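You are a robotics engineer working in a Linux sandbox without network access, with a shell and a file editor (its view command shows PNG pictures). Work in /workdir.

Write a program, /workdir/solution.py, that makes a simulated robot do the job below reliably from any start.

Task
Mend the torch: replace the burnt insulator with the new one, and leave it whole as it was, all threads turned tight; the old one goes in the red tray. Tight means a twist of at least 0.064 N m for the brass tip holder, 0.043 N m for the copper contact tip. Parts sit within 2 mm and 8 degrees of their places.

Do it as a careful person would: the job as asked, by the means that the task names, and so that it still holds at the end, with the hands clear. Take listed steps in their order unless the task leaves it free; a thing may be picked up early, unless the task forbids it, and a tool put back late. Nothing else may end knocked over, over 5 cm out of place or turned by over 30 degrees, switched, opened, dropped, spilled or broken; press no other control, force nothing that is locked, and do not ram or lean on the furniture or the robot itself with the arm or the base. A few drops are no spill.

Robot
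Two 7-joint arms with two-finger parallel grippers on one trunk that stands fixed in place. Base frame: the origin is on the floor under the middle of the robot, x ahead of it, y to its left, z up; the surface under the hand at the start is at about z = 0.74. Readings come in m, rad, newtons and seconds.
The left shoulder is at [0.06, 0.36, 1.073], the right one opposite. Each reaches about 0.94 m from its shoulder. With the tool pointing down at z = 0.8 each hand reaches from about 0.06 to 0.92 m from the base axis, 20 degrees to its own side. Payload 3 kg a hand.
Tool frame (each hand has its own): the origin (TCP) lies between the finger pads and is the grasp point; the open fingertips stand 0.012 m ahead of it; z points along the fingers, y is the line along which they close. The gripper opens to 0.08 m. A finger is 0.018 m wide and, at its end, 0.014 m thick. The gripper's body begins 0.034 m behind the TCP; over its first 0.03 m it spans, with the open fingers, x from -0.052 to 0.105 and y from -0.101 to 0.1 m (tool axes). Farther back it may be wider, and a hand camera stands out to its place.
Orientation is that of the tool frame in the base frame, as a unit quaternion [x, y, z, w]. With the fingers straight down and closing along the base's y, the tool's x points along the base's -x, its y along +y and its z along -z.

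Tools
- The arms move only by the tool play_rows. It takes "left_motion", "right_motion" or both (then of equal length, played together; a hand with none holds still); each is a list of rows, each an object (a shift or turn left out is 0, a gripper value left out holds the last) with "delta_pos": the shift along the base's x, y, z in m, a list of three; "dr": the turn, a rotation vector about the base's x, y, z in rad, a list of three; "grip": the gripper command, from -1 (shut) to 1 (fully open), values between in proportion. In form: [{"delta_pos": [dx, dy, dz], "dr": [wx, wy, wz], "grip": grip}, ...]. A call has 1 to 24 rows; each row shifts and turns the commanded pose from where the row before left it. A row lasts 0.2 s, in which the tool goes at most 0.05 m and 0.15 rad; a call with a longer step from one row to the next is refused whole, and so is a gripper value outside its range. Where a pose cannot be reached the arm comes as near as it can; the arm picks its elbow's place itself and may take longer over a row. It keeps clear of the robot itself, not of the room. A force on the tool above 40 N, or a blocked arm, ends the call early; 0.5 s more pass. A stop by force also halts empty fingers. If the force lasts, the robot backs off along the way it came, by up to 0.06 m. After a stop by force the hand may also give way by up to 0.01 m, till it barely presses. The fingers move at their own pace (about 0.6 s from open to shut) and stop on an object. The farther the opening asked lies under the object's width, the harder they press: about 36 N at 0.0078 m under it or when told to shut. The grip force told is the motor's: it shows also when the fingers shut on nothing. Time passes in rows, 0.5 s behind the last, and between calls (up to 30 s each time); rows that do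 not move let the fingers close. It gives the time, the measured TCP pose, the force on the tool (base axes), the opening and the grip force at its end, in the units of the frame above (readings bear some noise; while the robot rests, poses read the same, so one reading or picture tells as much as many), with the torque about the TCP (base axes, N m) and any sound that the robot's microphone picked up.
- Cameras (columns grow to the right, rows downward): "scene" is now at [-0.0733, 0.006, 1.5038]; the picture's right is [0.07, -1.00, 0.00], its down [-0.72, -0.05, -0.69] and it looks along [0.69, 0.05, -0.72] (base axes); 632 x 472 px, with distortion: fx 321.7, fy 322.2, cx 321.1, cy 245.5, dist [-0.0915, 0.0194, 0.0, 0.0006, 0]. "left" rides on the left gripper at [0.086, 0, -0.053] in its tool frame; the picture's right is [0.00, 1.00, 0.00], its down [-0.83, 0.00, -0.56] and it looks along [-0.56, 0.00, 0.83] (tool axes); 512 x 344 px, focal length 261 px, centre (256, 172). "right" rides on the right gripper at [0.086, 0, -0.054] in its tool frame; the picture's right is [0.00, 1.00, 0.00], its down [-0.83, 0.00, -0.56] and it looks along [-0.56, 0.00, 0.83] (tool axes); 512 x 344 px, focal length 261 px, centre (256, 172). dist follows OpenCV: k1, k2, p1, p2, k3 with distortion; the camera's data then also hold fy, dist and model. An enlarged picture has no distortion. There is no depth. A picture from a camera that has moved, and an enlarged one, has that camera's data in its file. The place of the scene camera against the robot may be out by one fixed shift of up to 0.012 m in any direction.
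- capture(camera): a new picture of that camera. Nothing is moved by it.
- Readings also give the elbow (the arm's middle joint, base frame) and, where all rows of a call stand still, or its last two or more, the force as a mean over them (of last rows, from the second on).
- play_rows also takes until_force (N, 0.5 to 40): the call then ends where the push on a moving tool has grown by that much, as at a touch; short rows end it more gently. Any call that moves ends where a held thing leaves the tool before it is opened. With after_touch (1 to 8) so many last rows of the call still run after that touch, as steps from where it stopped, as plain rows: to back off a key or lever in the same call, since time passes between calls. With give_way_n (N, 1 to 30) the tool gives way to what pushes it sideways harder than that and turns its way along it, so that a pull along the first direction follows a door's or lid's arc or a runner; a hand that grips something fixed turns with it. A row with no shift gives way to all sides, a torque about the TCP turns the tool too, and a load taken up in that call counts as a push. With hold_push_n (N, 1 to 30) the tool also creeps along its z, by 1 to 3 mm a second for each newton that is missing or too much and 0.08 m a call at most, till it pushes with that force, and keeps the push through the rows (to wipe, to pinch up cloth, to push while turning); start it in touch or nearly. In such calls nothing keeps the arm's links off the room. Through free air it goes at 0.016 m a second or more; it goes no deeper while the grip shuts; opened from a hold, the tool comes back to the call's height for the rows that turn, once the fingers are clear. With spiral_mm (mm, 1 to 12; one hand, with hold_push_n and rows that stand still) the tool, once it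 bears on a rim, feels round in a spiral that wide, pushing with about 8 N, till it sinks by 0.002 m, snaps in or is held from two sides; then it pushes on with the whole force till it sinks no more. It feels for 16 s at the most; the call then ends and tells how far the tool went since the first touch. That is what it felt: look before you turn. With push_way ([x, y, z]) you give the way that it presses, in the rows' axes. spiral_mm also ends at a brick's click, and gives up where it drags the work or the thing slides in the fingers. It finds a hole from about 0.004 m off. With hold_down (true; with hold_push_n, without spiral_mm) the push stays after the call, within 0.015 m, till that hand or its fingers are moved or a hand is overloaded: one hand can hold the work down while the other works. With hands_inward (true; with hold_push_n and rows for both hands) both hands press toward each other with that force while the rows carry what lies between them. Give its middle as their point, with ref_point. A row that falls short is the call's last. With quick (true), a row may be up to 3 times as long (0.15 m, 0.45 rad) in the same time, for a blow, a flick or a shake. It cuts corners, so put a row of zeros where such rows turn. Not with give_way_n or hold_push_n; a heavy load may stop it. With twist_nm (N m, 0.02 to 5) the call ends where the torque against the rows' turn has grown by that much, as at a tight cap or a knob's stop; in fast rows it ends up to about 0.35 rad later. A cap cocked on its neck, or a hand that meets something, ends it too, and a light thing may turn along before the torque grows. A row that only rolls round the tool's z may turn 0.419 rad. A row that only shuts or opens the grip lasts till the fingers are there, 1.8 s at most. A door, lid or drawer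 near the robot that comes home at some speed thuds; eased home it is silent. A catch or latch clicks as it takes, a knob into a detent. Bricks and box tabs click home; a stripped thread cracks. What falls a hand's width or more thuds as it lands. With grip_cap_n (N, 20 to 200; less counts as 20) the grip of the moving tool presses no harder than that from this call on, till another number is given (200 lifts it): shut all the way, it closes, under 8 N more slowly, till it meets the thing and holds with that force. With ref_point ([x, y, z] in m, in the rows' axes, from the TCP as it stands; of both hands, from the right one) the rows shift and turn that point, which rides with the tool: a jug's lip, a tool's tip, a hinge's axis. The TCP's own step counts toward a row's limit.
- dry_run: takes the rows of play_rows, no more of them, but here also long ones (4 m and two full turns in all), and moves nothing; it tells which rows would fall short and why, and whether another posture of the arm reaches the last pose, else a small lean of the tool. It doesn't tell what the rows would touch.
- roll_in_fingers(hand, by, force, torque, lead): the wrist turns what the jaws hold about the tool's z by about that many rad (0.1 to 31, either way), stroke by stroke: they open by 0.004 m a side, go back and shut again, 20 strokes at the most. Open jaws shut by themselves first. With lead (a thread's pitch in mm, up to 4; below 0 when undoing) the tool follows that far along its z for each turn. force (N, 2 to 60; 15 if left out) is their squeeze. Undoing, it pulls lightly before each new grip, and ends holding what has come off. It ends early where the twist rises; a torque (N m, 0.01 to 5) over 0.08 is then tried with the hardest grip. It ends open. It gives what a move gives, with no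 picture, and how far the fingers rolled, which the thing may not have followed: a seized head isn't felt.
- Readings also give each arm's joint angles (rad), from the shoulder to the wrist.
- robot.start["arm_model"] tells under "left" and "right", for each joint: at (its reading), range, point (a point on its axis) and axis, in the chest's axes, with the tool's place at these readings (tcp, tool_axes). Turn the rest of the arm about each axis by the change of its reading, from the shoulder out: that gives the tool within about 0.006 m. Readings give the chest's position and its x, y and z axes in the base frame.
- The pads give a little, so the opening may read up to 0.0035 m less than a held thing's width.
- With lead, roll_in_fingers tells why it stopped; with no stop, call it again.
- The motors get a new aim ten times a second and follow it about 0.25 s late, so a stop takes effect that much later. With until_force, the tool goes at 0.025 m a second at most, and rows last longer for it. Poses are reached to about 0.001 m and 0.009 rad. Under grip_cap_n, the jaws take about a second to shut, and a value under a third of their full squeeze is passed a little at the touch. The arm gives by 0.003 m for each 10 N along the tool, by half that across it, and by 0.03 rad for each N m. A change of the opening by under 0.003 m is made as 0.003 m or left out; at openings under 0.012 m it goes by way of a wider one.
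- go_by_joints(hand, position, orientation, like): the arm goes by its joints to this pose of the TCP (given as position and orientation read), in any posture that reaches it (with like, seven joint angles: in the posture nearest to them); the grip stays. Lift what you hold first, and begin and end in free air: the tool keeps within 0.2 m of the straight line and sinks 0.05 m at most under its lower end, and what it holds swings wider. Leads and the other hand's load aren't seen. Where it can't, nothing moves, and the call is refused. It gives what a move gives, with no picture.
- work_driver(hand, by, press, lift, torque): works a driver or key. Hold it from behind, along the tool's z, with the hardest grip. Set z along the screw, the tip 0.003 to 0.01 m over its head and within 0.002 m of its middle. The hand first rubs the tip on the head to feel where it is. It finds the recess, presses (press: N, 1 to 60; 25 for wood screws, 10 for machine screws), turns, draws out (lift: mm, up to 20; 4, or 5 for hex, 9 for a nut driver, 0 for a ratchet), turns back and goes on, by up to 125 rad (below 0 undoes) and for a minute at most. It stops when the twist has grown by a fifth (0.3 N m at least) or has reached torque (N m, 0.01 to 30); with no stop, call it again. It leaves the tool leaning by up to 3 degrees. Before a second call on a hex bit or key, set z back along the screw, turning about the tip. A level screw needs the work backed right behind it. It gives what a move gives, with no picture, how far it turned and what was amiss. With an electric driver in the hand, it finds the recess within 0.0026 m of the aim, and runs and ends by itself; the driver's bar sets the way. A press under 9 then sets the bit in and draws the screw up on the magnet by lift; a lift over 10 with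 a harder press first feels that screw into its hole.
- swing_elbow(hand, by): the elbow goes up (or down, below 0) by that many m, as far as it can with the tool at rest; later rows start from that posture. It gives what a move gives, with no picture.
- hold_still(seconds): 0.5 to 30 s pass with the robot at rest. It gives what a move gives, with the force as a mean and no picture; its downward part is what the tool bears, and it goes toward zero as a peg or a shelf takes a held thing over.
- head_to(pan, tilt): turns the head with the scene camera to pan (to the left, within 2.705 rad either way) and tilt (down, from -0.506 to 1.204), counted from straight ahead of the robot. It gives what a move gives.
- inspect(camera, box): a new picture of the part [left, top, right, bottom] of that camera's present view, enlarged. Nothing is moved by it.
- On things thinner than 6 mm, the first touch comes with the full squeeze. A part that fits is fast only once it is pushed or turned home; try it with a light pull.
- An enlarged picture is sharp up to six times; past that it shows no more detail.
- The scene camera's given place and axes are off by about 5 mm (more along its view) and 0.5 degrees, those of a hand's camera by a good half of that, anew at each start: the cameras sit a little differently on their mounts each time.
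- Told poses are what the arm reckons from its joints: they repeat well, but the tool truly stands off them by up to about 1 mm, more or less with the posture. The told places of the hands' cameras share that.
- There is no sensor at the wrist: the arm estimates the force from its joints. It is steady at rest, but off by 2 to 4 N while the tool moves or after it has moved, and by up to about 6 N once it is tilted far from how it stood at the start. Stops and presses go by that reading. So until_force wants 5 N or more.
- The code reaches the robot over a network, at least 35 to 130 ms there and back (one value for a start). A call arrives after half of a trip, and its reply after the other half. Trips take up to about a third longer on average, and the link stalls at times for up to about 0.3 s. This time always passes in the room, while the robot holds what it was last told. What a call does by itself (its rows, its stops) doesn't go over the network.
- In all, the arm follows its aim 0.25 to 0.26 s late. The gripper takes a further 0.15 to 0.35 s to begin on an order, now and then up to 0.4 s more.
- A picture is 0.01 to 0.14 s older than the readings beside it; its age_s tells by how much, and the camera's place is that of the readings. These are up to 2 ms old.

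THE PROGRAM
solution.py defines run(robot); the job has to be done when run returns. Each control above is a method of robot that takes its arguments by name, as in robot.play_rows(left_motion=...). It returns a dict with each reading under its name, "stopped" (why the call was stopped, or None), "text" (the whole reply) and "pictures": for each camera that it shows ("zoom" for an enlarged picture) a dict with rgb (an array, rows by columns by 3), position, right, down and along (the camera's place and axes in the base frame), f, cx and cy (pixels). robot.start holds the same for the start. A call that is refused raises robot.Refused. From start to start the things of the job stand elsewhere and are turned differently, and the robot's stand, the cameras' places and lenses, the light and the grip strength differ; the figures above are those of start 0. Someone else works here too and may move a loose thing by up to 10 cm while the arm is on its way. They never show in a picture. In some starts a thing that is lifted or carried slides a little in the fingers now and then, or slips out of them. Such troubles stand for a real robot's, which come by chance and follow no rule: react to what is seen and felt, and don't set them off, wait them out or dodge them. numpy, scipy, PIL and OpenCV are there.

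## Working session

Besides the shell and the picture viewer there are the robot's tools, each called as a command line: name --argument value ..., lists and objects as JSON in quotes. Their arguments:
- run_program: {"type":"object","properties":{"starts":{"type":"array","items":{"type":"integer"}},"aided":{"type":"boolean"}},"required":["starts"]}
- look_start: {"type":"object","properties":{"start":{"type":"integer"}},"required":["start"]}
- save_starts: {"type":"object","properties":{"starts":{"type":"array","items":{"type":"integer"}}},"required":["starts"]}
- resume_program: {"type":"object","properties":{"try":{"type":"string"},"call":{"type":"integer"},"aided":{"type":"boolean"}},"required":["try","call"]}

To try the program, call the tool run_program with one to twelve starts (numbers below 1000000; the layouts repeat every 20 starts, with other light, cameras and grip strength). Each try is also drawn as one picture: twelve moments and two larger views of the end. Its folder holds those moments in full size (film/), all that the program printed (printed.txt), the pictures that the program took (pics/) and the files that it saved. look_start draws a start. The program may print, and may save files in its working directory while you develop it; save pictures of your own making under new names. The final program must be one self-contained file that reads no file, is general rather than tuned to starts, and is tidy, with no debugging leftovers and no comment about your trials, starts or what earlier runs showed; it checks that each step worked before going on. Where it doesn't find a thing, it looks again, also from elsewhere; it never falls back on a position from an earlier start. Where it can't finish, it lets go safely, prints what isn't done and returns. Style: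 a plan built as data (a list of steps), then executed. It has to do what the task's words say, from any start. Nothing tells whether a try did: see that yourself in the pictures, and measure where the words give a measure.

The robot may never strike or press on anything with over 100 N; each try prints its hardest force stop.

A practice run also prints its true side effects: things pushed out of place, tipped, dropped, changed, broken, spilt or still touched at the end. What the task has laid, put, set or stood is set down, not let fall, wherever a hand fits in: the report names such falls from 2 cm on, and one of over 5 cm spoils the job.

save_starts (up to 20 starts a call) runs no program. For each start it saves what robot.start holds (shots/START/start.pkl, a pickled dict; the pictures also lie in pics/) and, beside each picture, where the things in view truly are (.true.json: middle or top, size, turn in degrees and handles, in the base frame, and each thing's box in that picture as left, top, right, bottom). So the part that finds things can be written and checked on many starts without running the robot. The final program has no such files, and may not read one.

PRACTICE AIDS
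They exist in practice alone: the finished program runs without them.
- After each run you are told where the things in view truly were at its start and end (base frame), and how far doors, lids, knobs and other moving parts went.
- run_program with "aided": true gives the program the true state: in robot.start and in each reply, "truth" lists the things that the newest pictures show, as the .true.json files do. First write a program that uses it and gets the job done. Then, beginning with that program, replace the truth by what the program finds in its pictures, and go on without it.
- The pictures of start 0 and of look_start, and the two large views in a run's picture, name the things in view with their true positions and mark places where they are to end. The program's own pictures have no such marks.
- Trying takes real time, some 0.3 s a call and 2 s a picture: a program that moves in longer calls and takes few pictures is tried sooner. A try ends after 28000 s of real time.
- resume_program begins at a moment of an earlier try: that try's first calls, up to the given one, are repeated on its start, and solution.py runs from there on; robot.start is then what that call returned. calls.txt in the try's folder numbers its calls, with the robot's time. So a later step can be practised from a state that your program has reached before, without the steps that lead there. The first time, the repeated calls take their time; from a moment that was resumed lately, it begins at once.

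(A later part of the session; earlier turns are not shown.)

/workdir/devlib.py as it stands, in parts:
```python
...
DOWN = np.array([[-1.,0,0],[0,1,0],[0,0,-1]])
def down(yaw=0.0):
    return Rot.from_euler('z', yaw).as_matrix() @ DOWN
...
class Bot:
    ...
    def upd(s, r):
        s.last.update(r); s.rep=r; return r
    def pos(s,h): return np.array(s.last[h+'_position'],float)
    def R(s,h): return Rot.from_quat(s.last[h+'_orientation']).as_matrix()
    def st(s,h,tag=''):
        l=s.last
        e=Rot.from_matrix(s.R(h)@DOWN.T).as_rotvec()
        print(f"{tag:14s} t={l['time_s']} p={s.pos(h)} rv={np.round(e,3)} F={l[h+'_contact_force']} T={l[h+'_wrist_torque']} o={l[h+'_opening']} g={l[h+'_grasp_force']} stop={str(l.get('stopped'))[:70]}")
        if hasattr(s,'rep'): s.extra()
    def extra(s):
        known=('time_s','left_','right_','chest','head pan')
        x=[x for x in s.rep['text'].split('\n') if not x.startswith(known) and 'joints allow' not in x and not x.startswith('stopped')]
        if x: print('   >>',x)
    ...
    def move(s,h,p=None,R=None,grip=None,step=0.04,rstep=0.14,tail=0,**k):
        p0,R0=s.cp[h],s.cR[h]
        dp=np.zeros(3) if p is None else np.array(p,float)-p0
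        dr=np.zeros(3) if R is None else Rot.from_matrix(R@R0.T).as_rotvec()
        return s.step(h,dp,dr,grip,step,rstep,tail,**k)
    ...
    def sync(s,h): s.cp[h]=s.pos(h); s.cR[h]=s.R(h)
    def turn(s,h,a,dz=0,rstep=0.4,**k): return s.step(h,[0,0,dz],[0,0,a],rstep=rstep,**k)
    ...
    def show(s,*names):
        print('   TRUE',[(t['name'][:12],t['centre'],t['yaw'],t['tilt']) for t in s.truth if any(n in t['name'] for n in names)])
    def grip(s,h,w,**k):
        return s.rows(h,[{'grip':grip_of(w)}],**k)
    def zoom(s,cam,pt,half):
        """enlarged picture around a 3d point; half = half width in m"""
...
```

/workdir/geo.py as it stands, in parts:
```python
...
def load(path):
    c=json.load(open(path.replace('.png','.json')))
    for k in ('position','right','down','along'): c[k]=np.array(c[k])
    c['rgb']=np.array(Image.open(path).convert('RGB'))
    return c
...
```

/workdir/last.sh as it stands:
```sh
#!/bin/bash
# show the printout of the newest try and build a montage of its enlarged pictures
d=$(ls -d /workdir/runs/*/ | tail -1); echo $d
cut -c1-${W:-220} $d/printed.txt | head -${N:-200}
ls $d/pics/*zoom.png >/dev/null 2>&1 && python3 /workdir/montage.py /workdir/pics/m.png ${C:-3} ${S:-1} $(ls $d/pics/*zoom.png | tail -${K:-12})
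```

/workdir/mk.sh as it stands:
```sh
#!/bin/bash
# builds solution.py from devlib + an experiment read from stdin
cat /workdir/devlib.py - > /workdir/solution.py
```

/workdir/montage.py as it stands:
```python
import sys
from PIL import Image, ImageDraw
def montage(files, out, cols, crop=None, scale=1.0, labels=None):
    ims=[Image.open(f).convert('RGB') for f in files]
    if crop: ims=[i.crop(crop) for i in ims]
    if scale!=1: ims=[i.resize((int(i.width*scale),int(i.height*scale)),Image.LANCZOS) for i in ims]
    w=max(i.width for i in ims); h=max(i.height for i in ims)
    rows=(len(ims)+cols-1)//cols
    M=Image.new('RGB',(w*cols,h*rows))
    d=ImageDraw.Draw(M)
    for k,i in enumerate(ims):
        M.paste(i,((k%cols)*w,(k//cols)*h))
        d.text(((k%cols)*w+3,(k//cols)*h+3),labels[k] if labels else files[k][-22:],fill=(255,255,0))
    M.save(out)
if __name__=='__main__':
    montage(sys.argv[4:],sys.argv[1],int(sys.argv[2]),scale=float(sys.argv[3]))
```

resume_program --try "runs/008_start0" --call 142 --aided true

```text
start 0: the program ran to its end; ended at 283 s after 31 calls; force stops 0; side effects: mig holder is still touched; picture: runs/009_start0/film.png
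truly, at the start (base frame, m): new insulator middle [0.547, 0.158, 0.746], turned 47.0 degrees; copper contact tip middle [0.55, 0.02, 0.927], turned -90.0 degrees; silver nozzle middle [0.55, 0.02, 0.897], turned -90.0 degrees; mig scrap top [0.537, -0.125, 0.744], turned 152.0 degrees; red tray middle [0.537, -0.125, 0.752], turned 152.0 degrees; grooved yellow roller middle [0.525, 0.33, 0.746], turned -90.0 degrees; grooved yellow roller middle [0.593, 0.33, 0.746], turned -90.0 degrees; plain black roller middle [0.525, 0.4, 0.746], turned -90.0 degrees
truly, at the end (base frame, m): new insulator middle [0.547, 0.158, 0.746], turned 47.0 degrees; blue spacer ring middle [0.55, 0.02, 0.884], turned -90.0 degrees; white gas diffuser middle [0.451, -0.001, 0.75], turned -90.0 degrees; brass tip holder middle [0.55, 0.02, 0.908], turned 75.0 degrees; copper contact tip middle [0.587, 0.197, 0.758], turned -88.0 degrees; silver nozzle middle [0.44, 0.121, 0.787], turned -90.0 degrees; burnt insulator middle [0.55, 0.02, 0.874], turned -90.0 degrees; mig scrap top [0.537, -0.125, 0.744], turned 152.0 degrees; red tray middle [0.537, -0.125, 0.752], turned 152.0 degrees; torch leaflet middle [0.843, 0.087, 0.873], turned -79.0 degrees; grooved yellow roller middle [0.525, 0.33, 0.746], turned -90.0 degrees; grooved yellow roller middle [0.593, 0.33, 0.746], turned -90.0 degrees; plain black roller middle [0.525, 0.4, 0.746], turned -90.0 degrees; grooved blue roller middle [0.593, 0.4, 0.746], turned -90.0 degrees; red axle cap middle [0.661, 0.4, 0.746], turned -90.0 degrees
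down           t=261.5 p=[0.55   0.0198 0.908 ] rv=[0.006 0.002 0.528] F=[0.9, -0.2, -1.0] T=[0.13, 0.03, -0.04] o=0.0168 g=17.7 stop=stopped in row 6 (left hand): the force on the tool changed by as much
turn0          t=262.6 p=[0.55   0.0199 0.9079] rv=[0.006 0.002 0.287] F=[2.0, 1.0, -1.3] T=[0.01, 0.1, 0.15] o=0.0168 g=18.0 stop=stopped in row 3 (left hand): the torque grew by the amount asked; the
0 13.4 [0.01, 0.0, 0.03] [1.3, -0.3, -0.7]    TRUE [('brass tip ho', [0.55, 0.02, 0.908], 113.0, 0)]
1 10.6 [0.03, 0.0, -0.03] [1.0, 0.4, -0.5]    TRUE [('brass tip ho', [0.55, 0.02, 0.908], 110.0, 0)]
2 7.6 [-0.07, 0.09, -0.04] [1.6, 0.8, -1.5]    TRUE [('brass tip ho', [0.55, 0.02, 0.908], 107.0, 0)]
3 4.4 [-0.05, -0.06, -0.01] [0.5, 1.4, -2.6]    TRUE [('brass tip ho', [0.55, 0.02, 0.908], 104.0, 0)]
4 1.3 [-0.09, 0.14, 0.01] [2.1, 1.7, -1.0]    TRUE [('brass tip ho', [0.55, 0.02, 0.908], 101.0, 0)]
5 -1.4 [-0.16, 0.09, -0.02] [1.7, 0.9, 0.2]    TRUE [('brass tip ho', [0.55, 0.02, 0.908], 99.0, 0)]
6 -4.2 [-0.07, 0.09, 0.02] [1.7, 0.7, 0.5]    TRUE [('brass tip ho', [0.55, 0.02, 0.908], 96.0, 0)]
7 -7.5 [0.0, 0.1, -0.03] [1.9, 0.1, -0.4]    TRUE [('brass tip ho', [0.55, 0.02, 0.908], 93.0, 0)]
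8 -10.4 [0.06, 0.08, -0.01] [1.7, 0.3, -0.2]    TRUE [('brass tip ho', [0.55, 0.02, 0.908], 90.0, 0)]
9 -13.3 [0.05, 0.16, 0.03] [2.3, 0.0, 0.1]    TRUE [('brass tip ho', [0.55, 0.02, 0.908], 87.0, 0)]
10 -16.6 [0.02, 0.08, -0.08] [2.0, -0.1, 0.5]    TRUE [('brass tip ho', [0.55, 0.02, 0.908], 84.0, 0)]
11 -19.6 [-0.13, 0.16, -0.06] [1.7, 1.3, -1.1]    TRUE [('brass tip ho', [0.55, 0.02, 0.908], 81.0, 0)]
12 -22.4 [-0.06, 0.15, -0.04] [2.1, 1.1, -0.7]    TRUE [('brass tip ho', [0.55, 0.02, 0.908], 78.0, 0)]
13 -25.5 [-0.12, 0.05, -0.03] [2.1, 0.8, 0.4]    TRUE [('brass tip ho', [0.55, 0.02, 0.908], 75.0, 0)]
```

```bash
cd /workdir && N=20 ./last.sh
```

```text
/workdir/runs/009_start0/
down           t=261.5 p=[0.55   0.0198 0.908 ] rv=[0.006 0.002 0.528] F=[0.9, -0.2, -1.0] T=[0.13, 0.03, -0.04] o=0.0168 g=17.7 stop=stopped in row 6 (left hand): the force on the tool changed by as much
turn0          t=262.6 p=[0.55   0.0199 0.9079] rv=[0.006 0.002 0.287] F=[2.0, 1.0, -1.3] T=[0.01, 0.1, 0.15] o=0.0168 g=18.0 stop=stopped in row 3 (left hand): the torque grew by the amount asked; the
0 13.4 [0.01, 0.0, 0.03] [1.3, -0.3, -0.7]    TRUE [('brass tip ho', [0.55, 0.02, 0.908], 113.0, 0)]
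1 10.6 [0.03, 0.0, -0.03] [1.0, 0.4, -0.5]    TRUE [('brass tip ho', [0.55, 0.02, 0.908], 110.0, 0)]
2 7.6 [-0.07, 0.09, -0.04] [1.6, 0.8, -1.5]    TRUE [('brass tip ho', [0.55, 0.02, 0.908], 107.0, 0)]
3 4.4 [-0.05, -0.06, -0.01] [0.5, 1.4, -2.6]    TRUE [('brass tip ho', [0.55, 0.02, 0.908], 104.0, 0)]
4 1.3 [-0.09, 0.14, 0.01] [2.1, 1.7, -1.0]    TRUE [('brass tip ho', [0.55, 0.02, 0.908], 101.0, 0)]
5 -1.4 [-0.16, 0.09, -0.02] [1.7, 0.9, 0.2]    TRUE [('brass tip ho', [0.55, 0.02, 0.908], 99.0, 0)]
6 -4.2 [-0.07, 0.09, 0.02] [1.7, 0.7, 0.5]    TRUE [('brass tip ho', [0.55, 0.02, 0.908], 96.0, 0)]
7 -7.5 [0.0, 0.1, -0.03] [1.9, 0.1, -0.4]    TRUE [('brass tip ho', [0.55, 0.02, 0.908], 93.0, 0)]
8 -10.4 [0.06, 0.08, -0.01] [1.7, 0.3, -0.2]    TRUE [('brass tip ho', [0.55, 0.02, 0.908], 90.0, 0)]
9 -13.3 [0.05, 0.16, 0.03] [2.3, 0.0, 0.1]    TRUE [('brass tip ho', [0.55, 0.02, 0.908], 87.0, 0)]
10 -16.6 [0.02, 0.08, -0.08] [2.0, -0.1, 0.5]    TRUE [('brass tip ho', [0.55, 0.02, 0.908], 84.0, 0)]
11 -19.6 [-0.13, 0.16, -0.06] [1.7, 1.3, -1.1]    TRUE [('brass tip ho', [0.55, 0.02, 0.908], 81.0, 0)]
12 -22.4 [-0.06, 0.15, -0.04] [2.1, 1.1, -0.7]    TRUE [('brass tip ho', [0.55, 0.02, 0.908], 78.0, 0)]
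13 -25.5 [-0.12, 0.05, -0.03] [2.1, 0.8, 0.4]    TRUE [('brass tip ho', [0.55, 0.02, 0.908], 75.0, 0)]
```

```bash
cd /workdir && tail -3 runs/009*/calls.txt; ./mk.sh <<'EOF'
D=math.radians
def run(robot):
    b=Bot(robot); h='left'
    A=np.array([0.55,0.02])
    for k in range(3):
        b.upd(robot.roll_in_fingers(hand=h,by=31,force=15,lead=1.25,torque=0.08)); b.st(h,'roll'); b.sync(h)
        b.zoom(h,[*A,0.90],0.02); b.show('brass')
        if 'twist' in b.rep['text'] or 'tight' in b.rep['text']: break
    b.move(h,[*A,0.901],down(D(40))); b.grip(h,0,grip_cap_n=20); b.st(h,'grip')
    for k in range(16):
        b.turn(h,D(-4),tail=3); b.zoom(h,[*A,0.90],0.02)
        print(k,np.round(np.degrees(Rot.from_matrix(b.R(h)@DOWN.T).as_rotvec()[2]),1),b.last['left_wrist_torque'][2],[t['yaw'] for t in b.truth if 'brass' in t['name']]); b.extra()
EOF
```

```text
171 281.5 s inspect
172 282.8 s play_rows
173 282.9 s inspect
```

resume_program --try "runs/009_start0" --call 172 --aided true

```text
start 0: the program ran to its end; ended at 415 s after 38 calls; force stops 0; side effects: mig holder is still touched; picture: runs/010_start0/film.png
truly, at the start (base frame, m): new insulator middle [0.547, 0.158, 0.746], turned 47.0 degrees; copper contact tip middle [0.55, 0.02, 0.927], turned -90.0 degrees; silver nozzle middle [0.55, 0.02, 0.897], turned -90.0 degrees; mig scrap top [0.537, -0.125, 0.744], turned 152.0 degrees; red tray middle [0.537, -0.125, 0.752], turned 152.0 degrees; grooved yellow roller middle [0.525, 0.33, 0.746], turned -90.0 degrees; grooved yellow roller middle [0.593, 0.33, 0.746], turned -90.0 degrees; plain black roller middle [0.525, 0.4, 0.746], turned -90.0 degrees
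truly, at the end (base frame, m): new insulator middle [0.547, 0.158, 0.746], turned 47.0 degrees; blue spacer ring middle [0.55, 0.02, 0.884], turned -90.0 degrees; white gas diffuser middle [0.451, -0.001, 0.75], turned -90.0 degrees; brass tip holder middle [0.55, 0.02, 0.903], turned 128.0 degrees; copper contact tip middle [0.587, 0.197, 0.758], turned -88.0 degrees; silver nozzle middle [0.44, 0.121, 0.787], turned -90.0 degrees; burnt insulator middle [0.55, 0.02, 0.874], turned -90.0 degrees; mig scrap top [0.537, -0.125, 0.744], turned 152.0 degrees; red tray middle [0.537, -0.125, 0.752], turned 152.0 degrees; torch leaflet middle [0.843, 0.087, 0.873], turned -79.0 degrees; grooved yellow roller middle [0.525, 0.33, 0.746], turned -90.0 degrees; grooved yellow roller middle [0.593, 0.33, 0.746], turned -90.0 degrees; plain black roller middle [0.525, 0.4, 0.746], turned -90.0 degrees; grooved blue roller middle [0.593, 0.4, 0.746], turned -90.0 degrees; red axle cap middle [0.661, 0.4, 0.746], turned -90.0 degrees
roll           t=352.2 p=[0.5501 0.0198 0.904 ] rv=[-0.009 -0.007  1.822] F=[3.2, 0.2, 0.0] T=[-0.05, 0.33, -0.13] o=0.0276 g=0.1 stop=None
   >> ['fingers rolled: 19.722', 'strokes: 7']
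   TRUE [('brass tip ho', [0.55, 0.02, 0.904], 27.0, 0)]
roll           t=386.8 p=[0.5502 0.0205 0.9031] rv=[ 0.    -0.011 -1.446] F=[0.5, 0.2, -2.8] T=[-0.03, -0.03, -0.1] o=0.0276 g=0.1 stop=the twist at the wrist rose to the torque asked for
   >> ['fingers rolled: 3.665', 'strokes: 4']
   TRUE [('brass tip ho', [0.55, 0.02, 0.903], 139.0, 0)]
grip           t=392.0 p=[0.5503 0.02   0.901 ] rv=[0.004 0.002 0.698] F=[0.9, 0.9, -0.4] T=[-0.09, -0.06, -0.2] o=0.0168 g=17.5 stop=None
0 36.4 0.01 [136.0]
1 32.3 -0.01 [133.0]
2 28.2 -0.11 [129.0]
3 24.0 0.1 [128.0]
4 20.0 0.0 [128.0]
5 16.1 -0.04 [128.0]
6 12.4 -0.16 [128.0]
7 8.1 -0.17 [128.0]
8 4.1 -0.11 [128.0]
9 -0.1 -0.21 [128.0]
10 -3.8 -0.16 [128.0]
11 -7.7 -0.08 [128.0]
12 -12.0 -0.07 [128.0]
13 -15.7 0.0 [128.0]
14 -19.8 -0.12 [128.0]
15 -23.8 -0.02 [128.0]
```

```bash
cd /workdir && tail -2 runs/010*/calls.txt; ./mk.sh <<'EOF'
D=math.radians
def run(robot):
    b=Bot(robot); h='left'
    A=np.array([0.55,0.02])
    def series(tag,n,a):
        T=[];Y=[]
        for k in range(n):
            b.turn(h,D(a),tail=0); T.append(b.last['left_wrist_torque'][2]); b.extra()
            if k%4==3:
                b.zoom(h,[*A,0.90],0.02); Y+=[t['yaw'] for t in b.truth if 'brass' in t['name']]
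        print(tag,b.last['left_grasp_force'],b.last['left_opening'],np.round(np.mean(T),3),T,Y)
    series('slip20',12,-4)
    b.grip(h,0.026); series('free',12,-4)
    b.turn(h,D(150))
    b.grip(h,0,grip_cap_n=200); series('slip36',20,-4)
    b.grip(h,0.026); series('free',12,-4)
EOF
```

```text
209 415.1 s play_rows
210 415.1 s inspect
```

resume_program --try "runs/010_start0" --call 209 --aided true

```text
start 0: the program ran to its end; ended at 465 s after 74 calls; force stops 0; side effects: none; picture: runs/011_start0/film.png
truly, at the start (base frame, m): new insulator middle [0.547, 0.158, 0.746], turned 47.0 degrees; copper contact tip middle [0.55, 0.02, 0.927], turned -90.0 degrees; silver nozzle middle [0.55, 0.02, 0.897], turned -90.0 degrees; mig scrap top [0.537, -0.125, 0.744], turned 152.0 degrees; red tray middle [0.537, -0.125, 0.752], turned 152.0 degrees; grooved yellow roller middle [0.525, 0.33, 0.746], turned -90.0 degrees; grooved yellow roller middle [0.593, 0.33, 0.746], turned -90.0 degrees; plain black roller middle [0.525, 0.4, 0.746], turned -90.0 degrees
truly, at the end (base frame, m): new insulator middle [0.547, 0.158, 0.746], turned 47.0 degrees; blue spacer ring middle [0.55, 0.02, 0.884], turned -90.0 degrees; white gas diffuser middle [0.451, -0.001, 0.75], turned -90.0 degrees; brass tip holder middle [0.55, 0.02, 0.903], turned 128.0 degrees; copper contact tip middle [0.587, 0.197, 0.758], turned -88.0 degrees; silver nozzle middle [0.44, 0.121, 0.787], turned -90.0 degrees; burnt insulator middle [0.55, 0.02, 0.874], turned -90.0 degrees; mig scrap top [0.537, -0.125, 0.744], turned 152.0 degrees; red tray middle [0.537, -0.125, 0.752], turned 152.0 degrees; torch leaflet middle [0.843, 0.087, 0.873], turned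 -79.0 degrees; grooved yellow roller middle [0.525, 0.33, 0.746], turned -90.0 degrees; grooved yellow roller middle [0.593, 0.33, 0.746], turned -90.0 degrees; plain black roller middle [0.525, 0.4, 0.746], turned -90.0 degrees; grooved blue roller middle [0.593, 0.4, 0.746], turned -90.0 degrees; red axle cap middle [0.661, 0.4, 0.746], turned -90.0 degrees
slip20 17.1 0.0168 -0.018 [-0.07, -0.09, 0.07, 0.05, 0.17, 0.08, -0.05, -0.07, 0.0, -0.07, -0.14, -0.1] [128.0, 128.0, 128.0]
free 0.2 0.0258 -0.147 [-0.17, -0.23, -0.17, -0.16, -0.09, -0.17, -0.14, -0.22, -0.08, -0.08, -0.13, -0.12] [128.0, 128.0, 128.0]
slip36 35.5 0.0171 0.06 [0.13, 0.09, 0.05, 0.11, 0.05, 0.05, -0.02, -0.06, -0.13, 0.04, 0.08, 0.05, 0.11, -0.05, 0.11, 0.14, 0.16, 0.12, 0.04, 0.13] [128.0, 128.0, 128.0, 128.0, 128.0]
free 0.1 0.0261 -0.112 [-0.13, -0.14, -0.04, -0.12, -0.16, 0.01, -0.1, -0.21, -0.11, -0.14, -0.06, -0.14] [128.0, 128.0, 128.0]
```

```bash
cd /workdir && ./mk.sh <<'EOF'
D=math.radians
def run(robot):
    b=Bot(robot); h='left'
    A=np.array([0.55,0.02])
    def series(tag,n,a):
        T=[];Y=[];O=[]
        for k in range(n):
            b.turn(h,D(a),tail=0); T.append(b.last['left_wrist_torque'][2]); O.append(round(b.last['left_opening']*1000,1)); b.extra()
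            if k%2==1:
                b.zoom(h,[*A,0.92],0.02); Y+=[[t['yaw'] for t in b.truth if n in t['name']] for n in ('copper',)][0]
        print(tag,b.last['left_grasp_force'],np.round(np.mean(T),3),T,O,Y); b.show('copper','brass')
    b.move(h,[*A,0.934],down(D(30)))
    for k in range(4):
        b.grip(h,0.0,grip_cap_n=20); b.turn(h,D(-240),-0.00067); b.grip(h,0.022); b.turn(h,D(240))
    b.move(h,[*A,0.9315]); b.grip(h,0.0,grip_cap_n=20); b.turn(h,D(-90))
    series('grip20',30,-4)
    b.grip(h,0.022); series('free',8,-4)
    b.sync(h); b.move(h,[*A,0.9315],down(D(-90))); b.turn(h,D(120))
    b.grip(h,0,grip_cap_n=200); series('grip36',24,-4)
    b.grip(h,0.022); series('free',8,-4)
EOF
```

```text
(no output)
```

resume_program --try "runs/004_start0" --call 50 --aided true

```text
start 0: the program ran to its end; ended at 246 s after 130 calls; force stops 0; side effects: none; picture: runs/012_start0/film.png
truly, at the start (base frame, m): new insulator middle [0.547, 0.158, 0.746], turned 47.0 degrees; copper contact tip middle [0.55, 0.02, 0.927], turned -90.0 degrees; silver nozzle middle [0.55, 0.02, 0.897], turned -90.0 degrees; mig scrap top [0.537, -0.125, 0.744], turned 152.0 degrees; red tray middle [0.537, -0.125, 0.752], turned 152.0 degrees; grooved yellow roller middle [0.525, 0.33, 0.746], turned -90.0 degrees; grooved yellow roller middle [0.593, 0.33, 0.746], turned -90.0 degrees; plain black roller middle [0.525, 0.4, 0.746], turned -90.0 degrees
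truly, at the end (base frame, m): new insulator middle [0.547, 0.158, 0.746], turned 47.0 degrees; blue spacer ring middle [0.55, 0.02, 0.884], turned -90.0 degrees; white gas diffuser middle [0.55, 0.02, 0.908], turned -153.0 degrees; brass tip holder middle [0.55, 0.02, 0.903], turned -90.0 degrees; copper contact tip middle [0.55, 0.02, 0.927], turned -90.0 degrees; silver nozzle middle [0.44, 0.121, 0.787], turned -90.0 degrees; burnt insulator middle [0.55, 0.02, 0.874], turned -90.0 degrees; mig scrap top [0.537, -0.125, 0.744], turned 152.0 degrees; red tray middle [0.537, -0.125, 0.752], turned 152.0 degrees; torch leaflet middle [0.843, 0.087, 0.873], turned -79.0 degrees; grooved yellow roller middle [0.525, 0.33, 0.746], turned -90.0 degrees; grooved yellow roller middle [0.593, 0.33, 0.746], turned -90.0 degrees; plain black roller middle [0.525, 0.4, 0.746], turned -90.0 degrees; grooved blue roller middle [0.593, 0.4, 0.746], turned -90.0 degrees; red axle cap middle [0.661, 0.4, 0.746], turned -90.0 degrees
grip20 21.4 -0.097 [-0.12, -0.19, -0.13, -0.12, -0.11, -0.14, -0.13, -0.11, -0.1, -0.1, -0.18, -0.11, -0.1, -0.2, -0.09, -0.08, -0.28, -0.16, -0.17, -0.08, -0.15, -0.09, 0.05, -0.11, 0.01, 0.03, 0.07, -0.03, 0.05, -0.05] [12.6, 12.6, 12.6, 12.6, 12.6, 12.6, 12.6, 12.6, 12.6, 12.6, 12.6, 12.6, 12.6, 12.6, 12.6, 12.6, 12.6, 12.6, 12.6, 12.6, 12.6, 12.6, 12.6, 12.6, 12.6, 12.6, 12.6, 12.9, 12.9, 12.9] [8.0, 0.0, -8.0, -16.0, -24.0, -32.0, -40.0, -48.0, -56.0, -64.0, -72.0, -80.0, -88.0, -90.0, -90.0]
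   TRUE [('brass tip ho', [0.55, 0.02, 0.903], -90.0, 0), ('copper conta', [0.55, 0.02, 0.927], -90.0, 0)]
free 0.0 -0.138 [-0.07, -0.14, -0.16, -0.13, -0.11, -0.17, -0.22, -0.1] [21.9, 21.9, 21.9, 21.9, 21.9, 21.9, 21.9, 21.9] [-90.0, -90.0, -90.0, -90.0]
   TRUE [('brass tip ho', [0.55, 0.02, 0.903], -90.0, 0), ('copper conta', [0.55, 0.02, 0.927], -90.0, 0)]
grip36 36.2 0.042 [0.12, 0.1, 0.18, 0.21, 0.02, 0.06, 0.07, 0.01, -0.1, -0.06, -0.07, -0.08, -0.16, -0.04, 0.02, 0.07, 0.17, 0.12, 0.2, 0.1, 0.09, -0.03, 0.02, 0.0] [11.1, 11.4, 12.0, 12.3, 12.3, 12.6, 12.6, 12.6, 12.6, 12.6, 12.3, 12.0, 11.1, 11.1, 11.1, 11.1, 11.4, 12.0, 12.3, 12.3, 12.6, 12.6, 12.6, 12.6] [-90.0, -90.0, -90.0, -90.0, -90.0, -90.0, -87.0, -90.0, -90.0, -90.0, -90.0, -90.0]
   TRUE [('brass tip ho', [0.55, 0.02, 0.903], -90.0, 0), ('copper conta', [0.55, 0.02, 0.927], -90.0, 0)]
free 0.1 -0.078 [-0.08, -0.05, -0.04, -0.09, -0.13, -0.13, -0.07, -0.03] [22.5, 22.5, 22.5, 22.5, 22.5, 22.5, 22.5, 22.5] [-90.0, -90.0, -90.0, -90.0]
   TRUE [('brass tip ho', [0.55, 0.02, 0.903], -90.0, 0), ('copper conta', [0.55, 0.02, 0.927], -90.0, 0)]
```

```bash
cd /workdir && ./mk.sh <<'EOF'
D=math.radians
def run(robot):
    b=Bot(robot)
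    T=np.array([t for t in robot.start['truth'] if 'nozzle' in t['name']][0]['centre'])+[0,0,0.047]
    park={'left':[0.33,0.48,1.13],'right':[0.33,-0.48,1.13]}
    for h in park: b.move(h,park[h],down())
    log=[]
    r=robot.capture(camera='scene'); log.append(('scene',r['pictures']['scene']))
    for h,sg in (('left',-1),('right',1)):
        b.move(h,T+[0,0,0.15],down())
        for yaw,dz,dx,tilt in [(0,.15,0,0),(0,.08,0,0),(0,.03,0,0),(0,0.0,0,0),(90,0.0,0,0),(180,0.0,0,0),(180,.03,0,0),(180,.08,0,0),(90,.08,0,0),(90,.03,0,0),(0,.03,0,25),(0,.03,0,-20),(-50,.03,0,0)]:
            R=down(D(sg*yaw))@Rot.from_euler('y',D(tilt)).as_matrix()
            b.move(h,T-R[:,2]*dz,R,tail=1)
            p=b.zoom(h,T,0.03)
            log.append((h,p,b.pos(h),b.R(h),b.last[h+'_joint angles']))
        b.move(h,T+[0,0,0.15],down()); b.move(h,park[h],down())
    pickle.dump((T,log),open('cal.pkl','wb'))
EOF
```

```text
(no output)
```

run_program --starts '[0,1,10]' --aided true

```text
start 0: the program ran to its end; ended at 74 s after 61 calls; force stops 0; side effects: none; picture: runs/013_start0/film.png
truly, at the start (base frame, m): new insulator middle [0.547, 0.158, 0.746], turned 47.0 degrees; copper contact tip middle [0.55, 0.02, 0.927], turned -90.0 degrees; silver nozzle middle [0.55, 0.02, 0.897], turned -90.0 degrees; mig scrap top [0.537, -0.125, 0.744], turned 152.0 degrees; red tray middle [0.537, -0.125, 0.752], turned 152.0 degrees; grooved yellow roller middle [0.525, 0.33, 0.746], turned -90.0 degrees; grooved yellow roller middle [0.593, 0.33, 0.746], turned -90.0 degrees; plain black roller middle [0.525, 0.4, 0.746], turned -90.0 degrees
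truly, at the end (base frame, m): new insulator middle [0.547, 0.158, 0.746], turned 47.0 degrees; copper contact tip middle [0.55, 0.02, 0.927], turned -90.0 degrees; silver nozzle middle [0.55, 0.02, 0.897], turned -90.0 degrees; mig scrap top [0.537, -0.125, 0.744], turned 152.0 degrees; grooved blue roller middle [0.525, 0.47, 0.746], turned -90.0 degrees; plain black roller middle [0.525, 0.4, 0.746], turned -90.0 degrees; long plain rib middle [0.602, -0.49, 0.77], turned -90.0 degrees

start 1: the program ran to its end; ended at 77 s after 61 calls; force stops 0; side effects: none; picture: runs/013_start1/film.png
truly, at the start (base frame, m): new insulator middle [0.671, 0.208, 0.746], turned 147.0 degrees; copper contact tip middle [0.6, 0.12, 0.927], turned -90.0 degrees; silver nozzle middle [0.6, 0.12, 0.897], turned -90.0 degrees; mig scrap top [0.555, 0.051, 0.744], turned -154.0 degrees
truly, at the end (base frame, m): new insulator middle [0.671, 0.208, 0.746], turned 147.0 degrees; copper contact tip middle [0.6, 0.12, 0.927], turned -90.0 degrees; silver nozzle middle [0.6, 0.12, 0.897], turned -90.0 degrees; mig scrap top [0.555, 0.051, 0.744], turned -154.0 degrees

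start 10: the program ran to its end; ended at 74 s after 61 calls; force stops 0; side effects: none; picture: runs/013_start10/film.png
truly, at the start (base frame, m): new insulator middle [0.53, 0.012, 0.746], turned 7.0 degrees; copper contact tip middle [0.6, -0.03, 0.927], turned -90.0 degrees; silver nozzle middle [0.6, -0.03, 0.897], turned -90.0 degrees; mig scrap top [0.611, -0.224, 0.744], turned 161.0 degrees; grooved yellow roller middle [0.575, 0.28, 0.746], turned -90.0 degrees; grooved yellow roller middle [0.643, 0.28, 0.746], turned -90.0 degrees; plain black roller middle [0.575, 0.35, 0.746], turned -90.0 degrees; grooved blue roller middle [0.643, 0.35, 0.746], turned -90.0 degrees
truly, at the end (base frame, m): new insulator middle [0.53, 0.012, 0.746], turned 7.0 degrees; copper contact tip middle [0.6, -0.03, 0.927], turned -90.0 degrees; silver nozzle middle [0.6, -0.03, 0.897], turned -90.0 degrees; mig scrap top [0.611, -0.224, 0.744], turned 161.0 degrees
```

```bash
cd /workdir; ls runs/01[345]*; python3 montage.py pics/m.png 5 0.6 $(ls runs/014*/pics/*zoom.png | head -13) $(ls runs/015*/pics/*zoom.png | sed -n '2p;17p')
```

```text
runs/013_start0:
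cal.pkl
calls.txt
film
film.png
pics
printed.txt
solution.py

runs/013_start1:
cal.pkl
calls.txt
film
film.png
pics
printed.txt
solution.py

runs/013_start10:
cal.pkl
calls.txt
film
film.png
pics
printed.txt
solution.pyls: cannot access 'runs/014*/pics/*zoom.png': No such file or directory
ls: cannot access 'runs/015*/pics/*zoom.png': No such file or directory
Traceback (most recent call last):
  File "/workdir/montage.py", line 16, in <module>
    montage(sys.argv[4:],sys.argv[1],int(sys.argv[2]),scale=float(sys.argv[3]))
    ~~~~~~~^^^^^^^^^^^^^^^^^^^^^^^^^^^^^^^^^^^^^^^^^^^^^^^^^^^^^^^^^^^^^^^^^^^^
  File "/workdir/montage.py", line 7, in montage
    w=max(i.width for i in ims); h=max(i.height for i in ims)
ValueError: max() iterable argument is empty
```

View /workdir/pics/m.png

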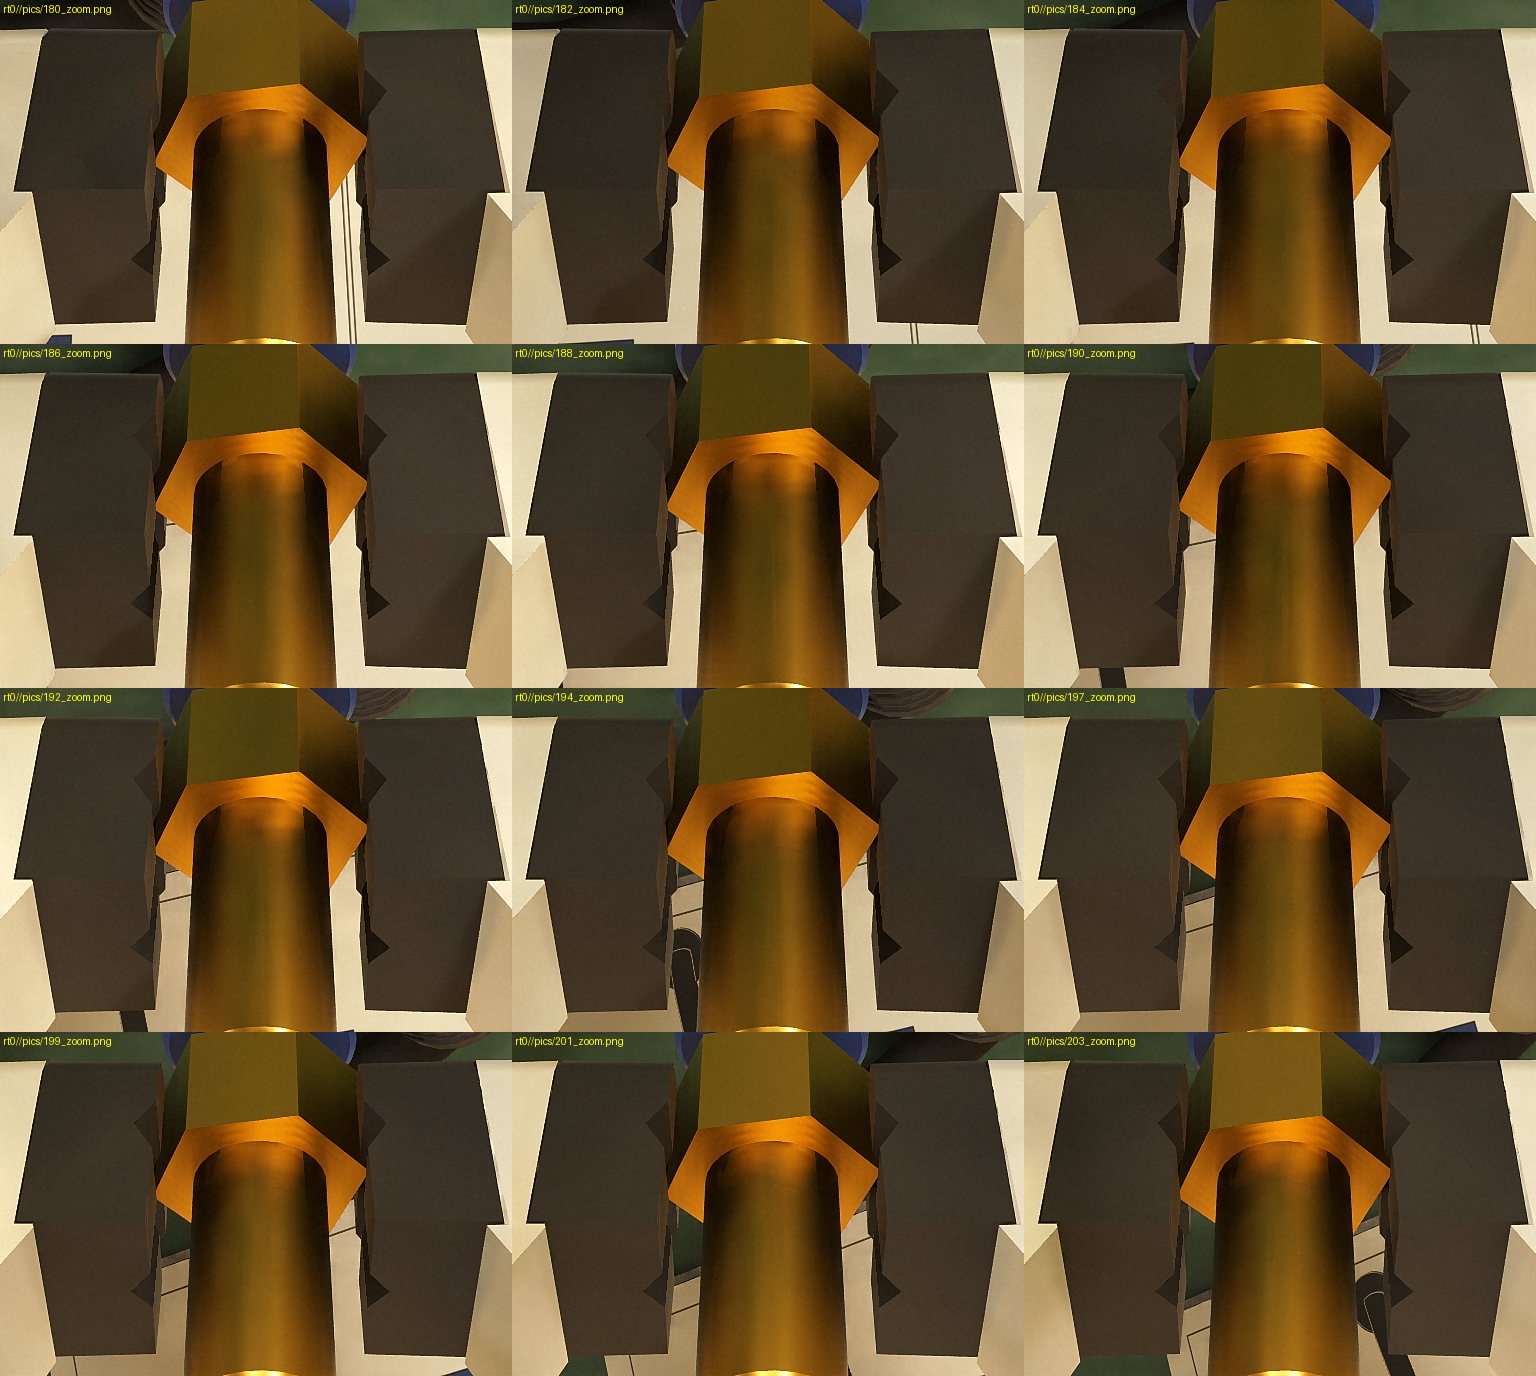

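```bash
cd /workdir && python3 montage.py pics/m.png 5 0.55 $(ls runs/013_start1/pics/*zoom.png | head -13) $(ls runs/013_start10/pics/*zoom.png | sed -n '2p;17p')
```

```text
(no output)
```

View /workdir/pics/m.png

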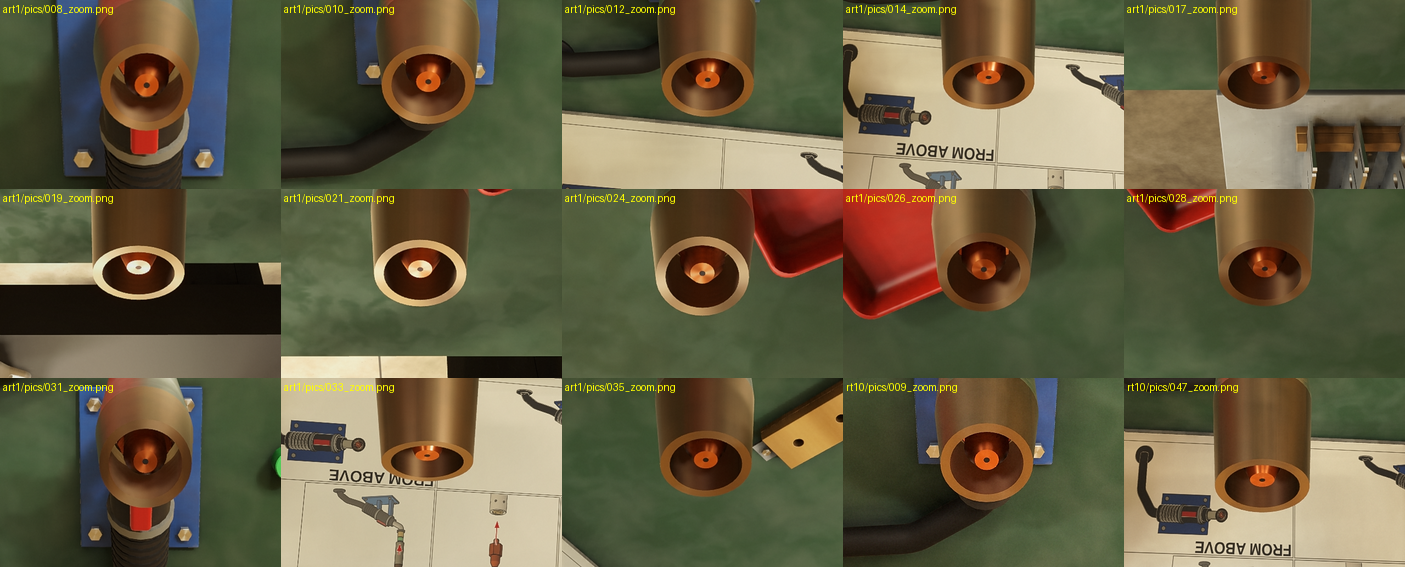

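```bash
cd /workdir && cat > vis0.py <<'EOF'
import numpy as np, cv2, math
from scipy.spatial.transform import Rotation
from scipy.optimize import least_squares, minimize
from scipy.ndimage import map_coordinates
np.set_printoptions(precision=4, suppress=True, linewidth=160)
UP=np.array([0,0,1.])
class View:
    def __init__(s,pic,mount=np.zeros(6)):
        s.pic=pic; s.rgb=np.asarray(pic['rgb'])
        told=np.column_stack([pic['right'],pic['down'],pic['along']])
        s.eye=np.asarray(pic['position'])+told@mount[:3]
        s.axes=told@Rotation.from_rotvec(mount[3:]).as_matrix()
        s.f=np.array([pic['f'],pic.get('fy',pic['f'])]); s.c=np.array([pic['cx'],pic['cy']])-0.5
        s._t={}
    def pixel(s,P):
        q=(np.asarray(P)-s.eye)@s.axes
        return q[...,:2]/q[...,2:]*s.f+s.c
    def tensor(s,sig):
        if sig not in s._t:
            im=cv2.GaussianBlur(np.log(s.rgb.astype(np.float32)+20),(0,0),sig)
            gx=cv2.Sobel(im,-1,1,0)*(sig/8*2.5); gy=cv2.Sobel(im,-1,0,1)*(sig/8*2.5)
            s._t[sig]=np.dstack([(gx*gx).mean(2),(gx*gy).mean(2),(gy*gy).mean(2)])
        return s._t[sig]
    def score(s,P,T,sig):
        uv=s.pixel(P); t=s.pixel(P+T*1e-4)-uv; t/=np.linalg.norm(t,axis=-1,keepdims=True)+1e-12
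        sh=uv.shape[:-1]
        m=uv.reshape(-1,sh[-1],2).astype(np.float32)
        J=np.stack([map_coordinates(s.tensor(sig)[...,k],[m[...,1],m[...,0]],order=1) for k in range(3)],-1).reshape(*sh,3)
        tx,ty=t[...,0],t[...,1]
        n=np.sqrt(np.maximum(J[...,0]*ty*ty-2*J[...,1]*tx*ty+J[...,2]*tx*tx,0))
        a=np.sqrt(np.maximum(J[...,0]*tx*tx+2*J[...,1]*tx*ty+J[...,2]*ty*ty,0))
        return (n-a)/(n+0.15)
def circle(r,n=60):
    a=np.arange(n)*2*np.pi/n
    return np.column_stack([r*np.cos(a),r*np.sin(a),0*a]),np.column_stack([-np.sin(a),np.cos(a),0*a])
EOF
cat > t1.py <<'EOF'
from vis0 import *
import pickle,sys
for run in ('013_start0','013_start1','013_start10'):
    T,log=pickle.load(open(f'runs/{run}/cal.pkl','rb'))
    for hand in ('left','right'):
        obs=[]
        for e in log:
            if e[0]!=hand: continue
            v=View(e[1])
            def model(ro,ri): 
                a,b=circle(ro),circle(ri); return np.vstack([a[0],b[0]]),np.vstack([a[1],b[1]])
            P,Tn=model(.010,.0078)
            g=np.arange(-.008,.0081,.0004); G=np.stack(np.meshgrid(g,g,[0]),-1).reshape(-1,1,3)
            sc=v.score(T+G+P,Tn,2.5).mean(-1); c=T+G[sc.argmax(),0]
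            def f(x):
                P,Tn=model(x[2]/1e3,x[3]/1e3); return -v.score(c+[x[0]/1e3,x[1]/1e3,0]+P,Tn,1.5).mean()
            r=minimize(f,[0,0,10,7.8],method='Nelder-Mead',options=dict(initial_simplex=np.array([0,0,10,7.8])+np.vstack([np.zeros(4),np.eye(4)*0.25]),xatol=.003))
            c=c+[r.x[0]/1e3,r.x[1]/1e3,0]
            obs.append((e[1],v.pixel(c),r.x[2:],np.linalg.norm(c-v.eye),-r.fun))
        def res(x,sel):
            out=[]
            for i in sel:
                pic,uv,_,d,_=obs[i]
                v=View(pic,x[:6]); out+=list((v.pixel(x[6:])-uv)*d/v.f/0.0001)
            return np.r_[out,x[:3]/0.003,x[3:6]/0.006]
        for sel in (range(13),range(10),[1,3,4,5,7,10]):
            r=least_squares(res,np.r_[np.zeros(6),T],args=(sel,),x_scale=0.001)
            e=res(r.x,range(13))[:26]*0.1
            print(run,hand,len(sel),'mount',np.round(r.x[:6]*1e3,1),'T',np.round((r.x[6:]-T)*1e3,2),'rms mm',np.round(np.sqrt((e**2).mean()),3),'max',np.round(abs(e).max(),2))
            if len(sel)==13: rad=[o[2]*np.linalg.norm(r.x[6:]-View(o[0],r.x[:6]).eye)/o[3] for o in obs]
        print('   radii',np.mean(rad,0),np.std(rad,0),'score',np.round([o[4] for o in obs],2))
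EOF
python3 t1.py
```

```text
013_start0 left 13 mount [  0.4   0.5 -11.4  -9.9  -3.5 -10.3] T [0.62 0.66 2.01] rms mm 0.472 max 1.18
013_start0 left 10 mount [  1.   -6.8  -2.4 -14.2  -6.5  -9.1] T [ 0.73  0.53 -9.58] rms mm 1.025 max 4.28
013_start0 left 6 mount [ 1.   3.  -9.6  3.9 -9.4 -9.6] T [0.86 0.52 2.11] rms mm 0.559 max 1.16
   radii [10.5061  8.6776] [0.6152 0.5095] score [0.61 0.7  0.51 0.34 0.37 0.45 0.39 0.74 0.55 0.33 0.54 0.44 0.33]
013_start0 right 13 mount [ 0.1  0.  -4.7  2.1 -6.3 -0.9] T [ 0.35  1.23 -0.46] rms mm 0.312 max 0.95
013_start0 right 10 mount [-0.1 -0.4 -4.9 -0.  -5.2 -1.2] T [ 0.45  1.27 -0.61] rms mm 0.323 max 0.96
013_start0 right 6 mount [-0.4  0.8 -5.6  3.1 -3.   1.3] T [0.69 1.18 0.66] rms mm 0.391 max 0.87
   radii [10.1246  8.1185] [0.3121 0.3896] score [0.6  0.68 0.69 0.35 0.33 0.48 0.83 0.84 0.67 0.63 0.52 0.67 0.63]
013_start1 left 13 mount [-0.   1.  -0.9 -4.8 -0.8  1.1] T [0.33 0.42 0.31] rms mm 0.1 max 0.23
013_start1 left 10 mount [-0.1  0.2  0.  -5.3  0.   0.6] T [ 0.3   0.45 -0.92] rms mm 0.147 max 0.53
013_start1 left 6 mount [-0.3  1.7 -0.7 -0.7  1.2  0.9] T [0.34 0.38 0.41] rms mm 0.133 max 0.3
   radii [9.9689 7.9209] [0.0462 0.0275] score [0.53 0.62 0.64 0.66 0.58 0.83 0.82 0.78 0.52 0.54 0.46 0.63 0.68]
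013_start1 right 13 mount [-0.2 -2.6 -3.  -0.4  2.6  4.2] T [ 0.72 -0.39 -0.09] rms mm 0.12 max 0.29
013_start1 right 10 mount [-0.4 -3.5 -2.2 -1.7  3.8  3.2] T [ 0.75 -0.35 -1.27] rms mm 0.169 max 0.58
013_start1 right 6 mount [-0.4 -2.2 -2.8  2.5  3.5  2.4] T [ 0.75 -0.4  -0.04] rms mm 0.136 max 0.33
   radii [9.9992 7.9312] [0.0468 0.0225] score [0.6  0.69 0.68 0.69 0.6  0.85 0.84 0.82 0.65 0.63 0.53 0.69 0.66]
013_start10 left 13 mount [ 0.7  2.1  0.4 -2.2 -1.2 -2.5] T [0.05 0.16 0.69] rms mm 0.164 max 0.4
013_start10 left 10 mount [ 0.8  2.1  0.4 -2.1 -1.7 -1.9] T [0.07 0.15 0.65] rms mm 0.165 max 0.4
013_start10 left 6 mount [ 1.1  2.7  0.5  1.  -4.1 -3.6] T [0.13 0.12 0.91] rms mm 0.198 max 0.42
   radii [9.9825 7.9607] [0.0373 0.0195] score [0.61 0.69 0.7  0.71 0.6  0.81 0.81 0.77 0.58 0.58 0.49 0.71 0.69]
013_start10 right 13 mount [ 0.7 -0.9  2.4  3.4 -1.9 -1.3] T [-0.36 -0.97 -0.43] rms mm 0.106 max 0.23
013_start10 right 10 mount [ 0.7  0.3  0.2  1.8 -1.7 -1.3] T [-0.34 -0.96  2.07] rms mm 0.238 max 0.85
013_start10 right 6 mount [ 0.6 -1.3  1.9 -0.4 -0.5 -0.4] T [-0.34 -0.99 -0.11] rms mm 0.137 max 0.3
   radii [9.9579 7.9195] [0.0474 0.0353] score [0.61 0.69 0.71 0.7  0.61 0.85 0.83 0.82 0.66 0.65 0.52 0.64 0.67]
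```

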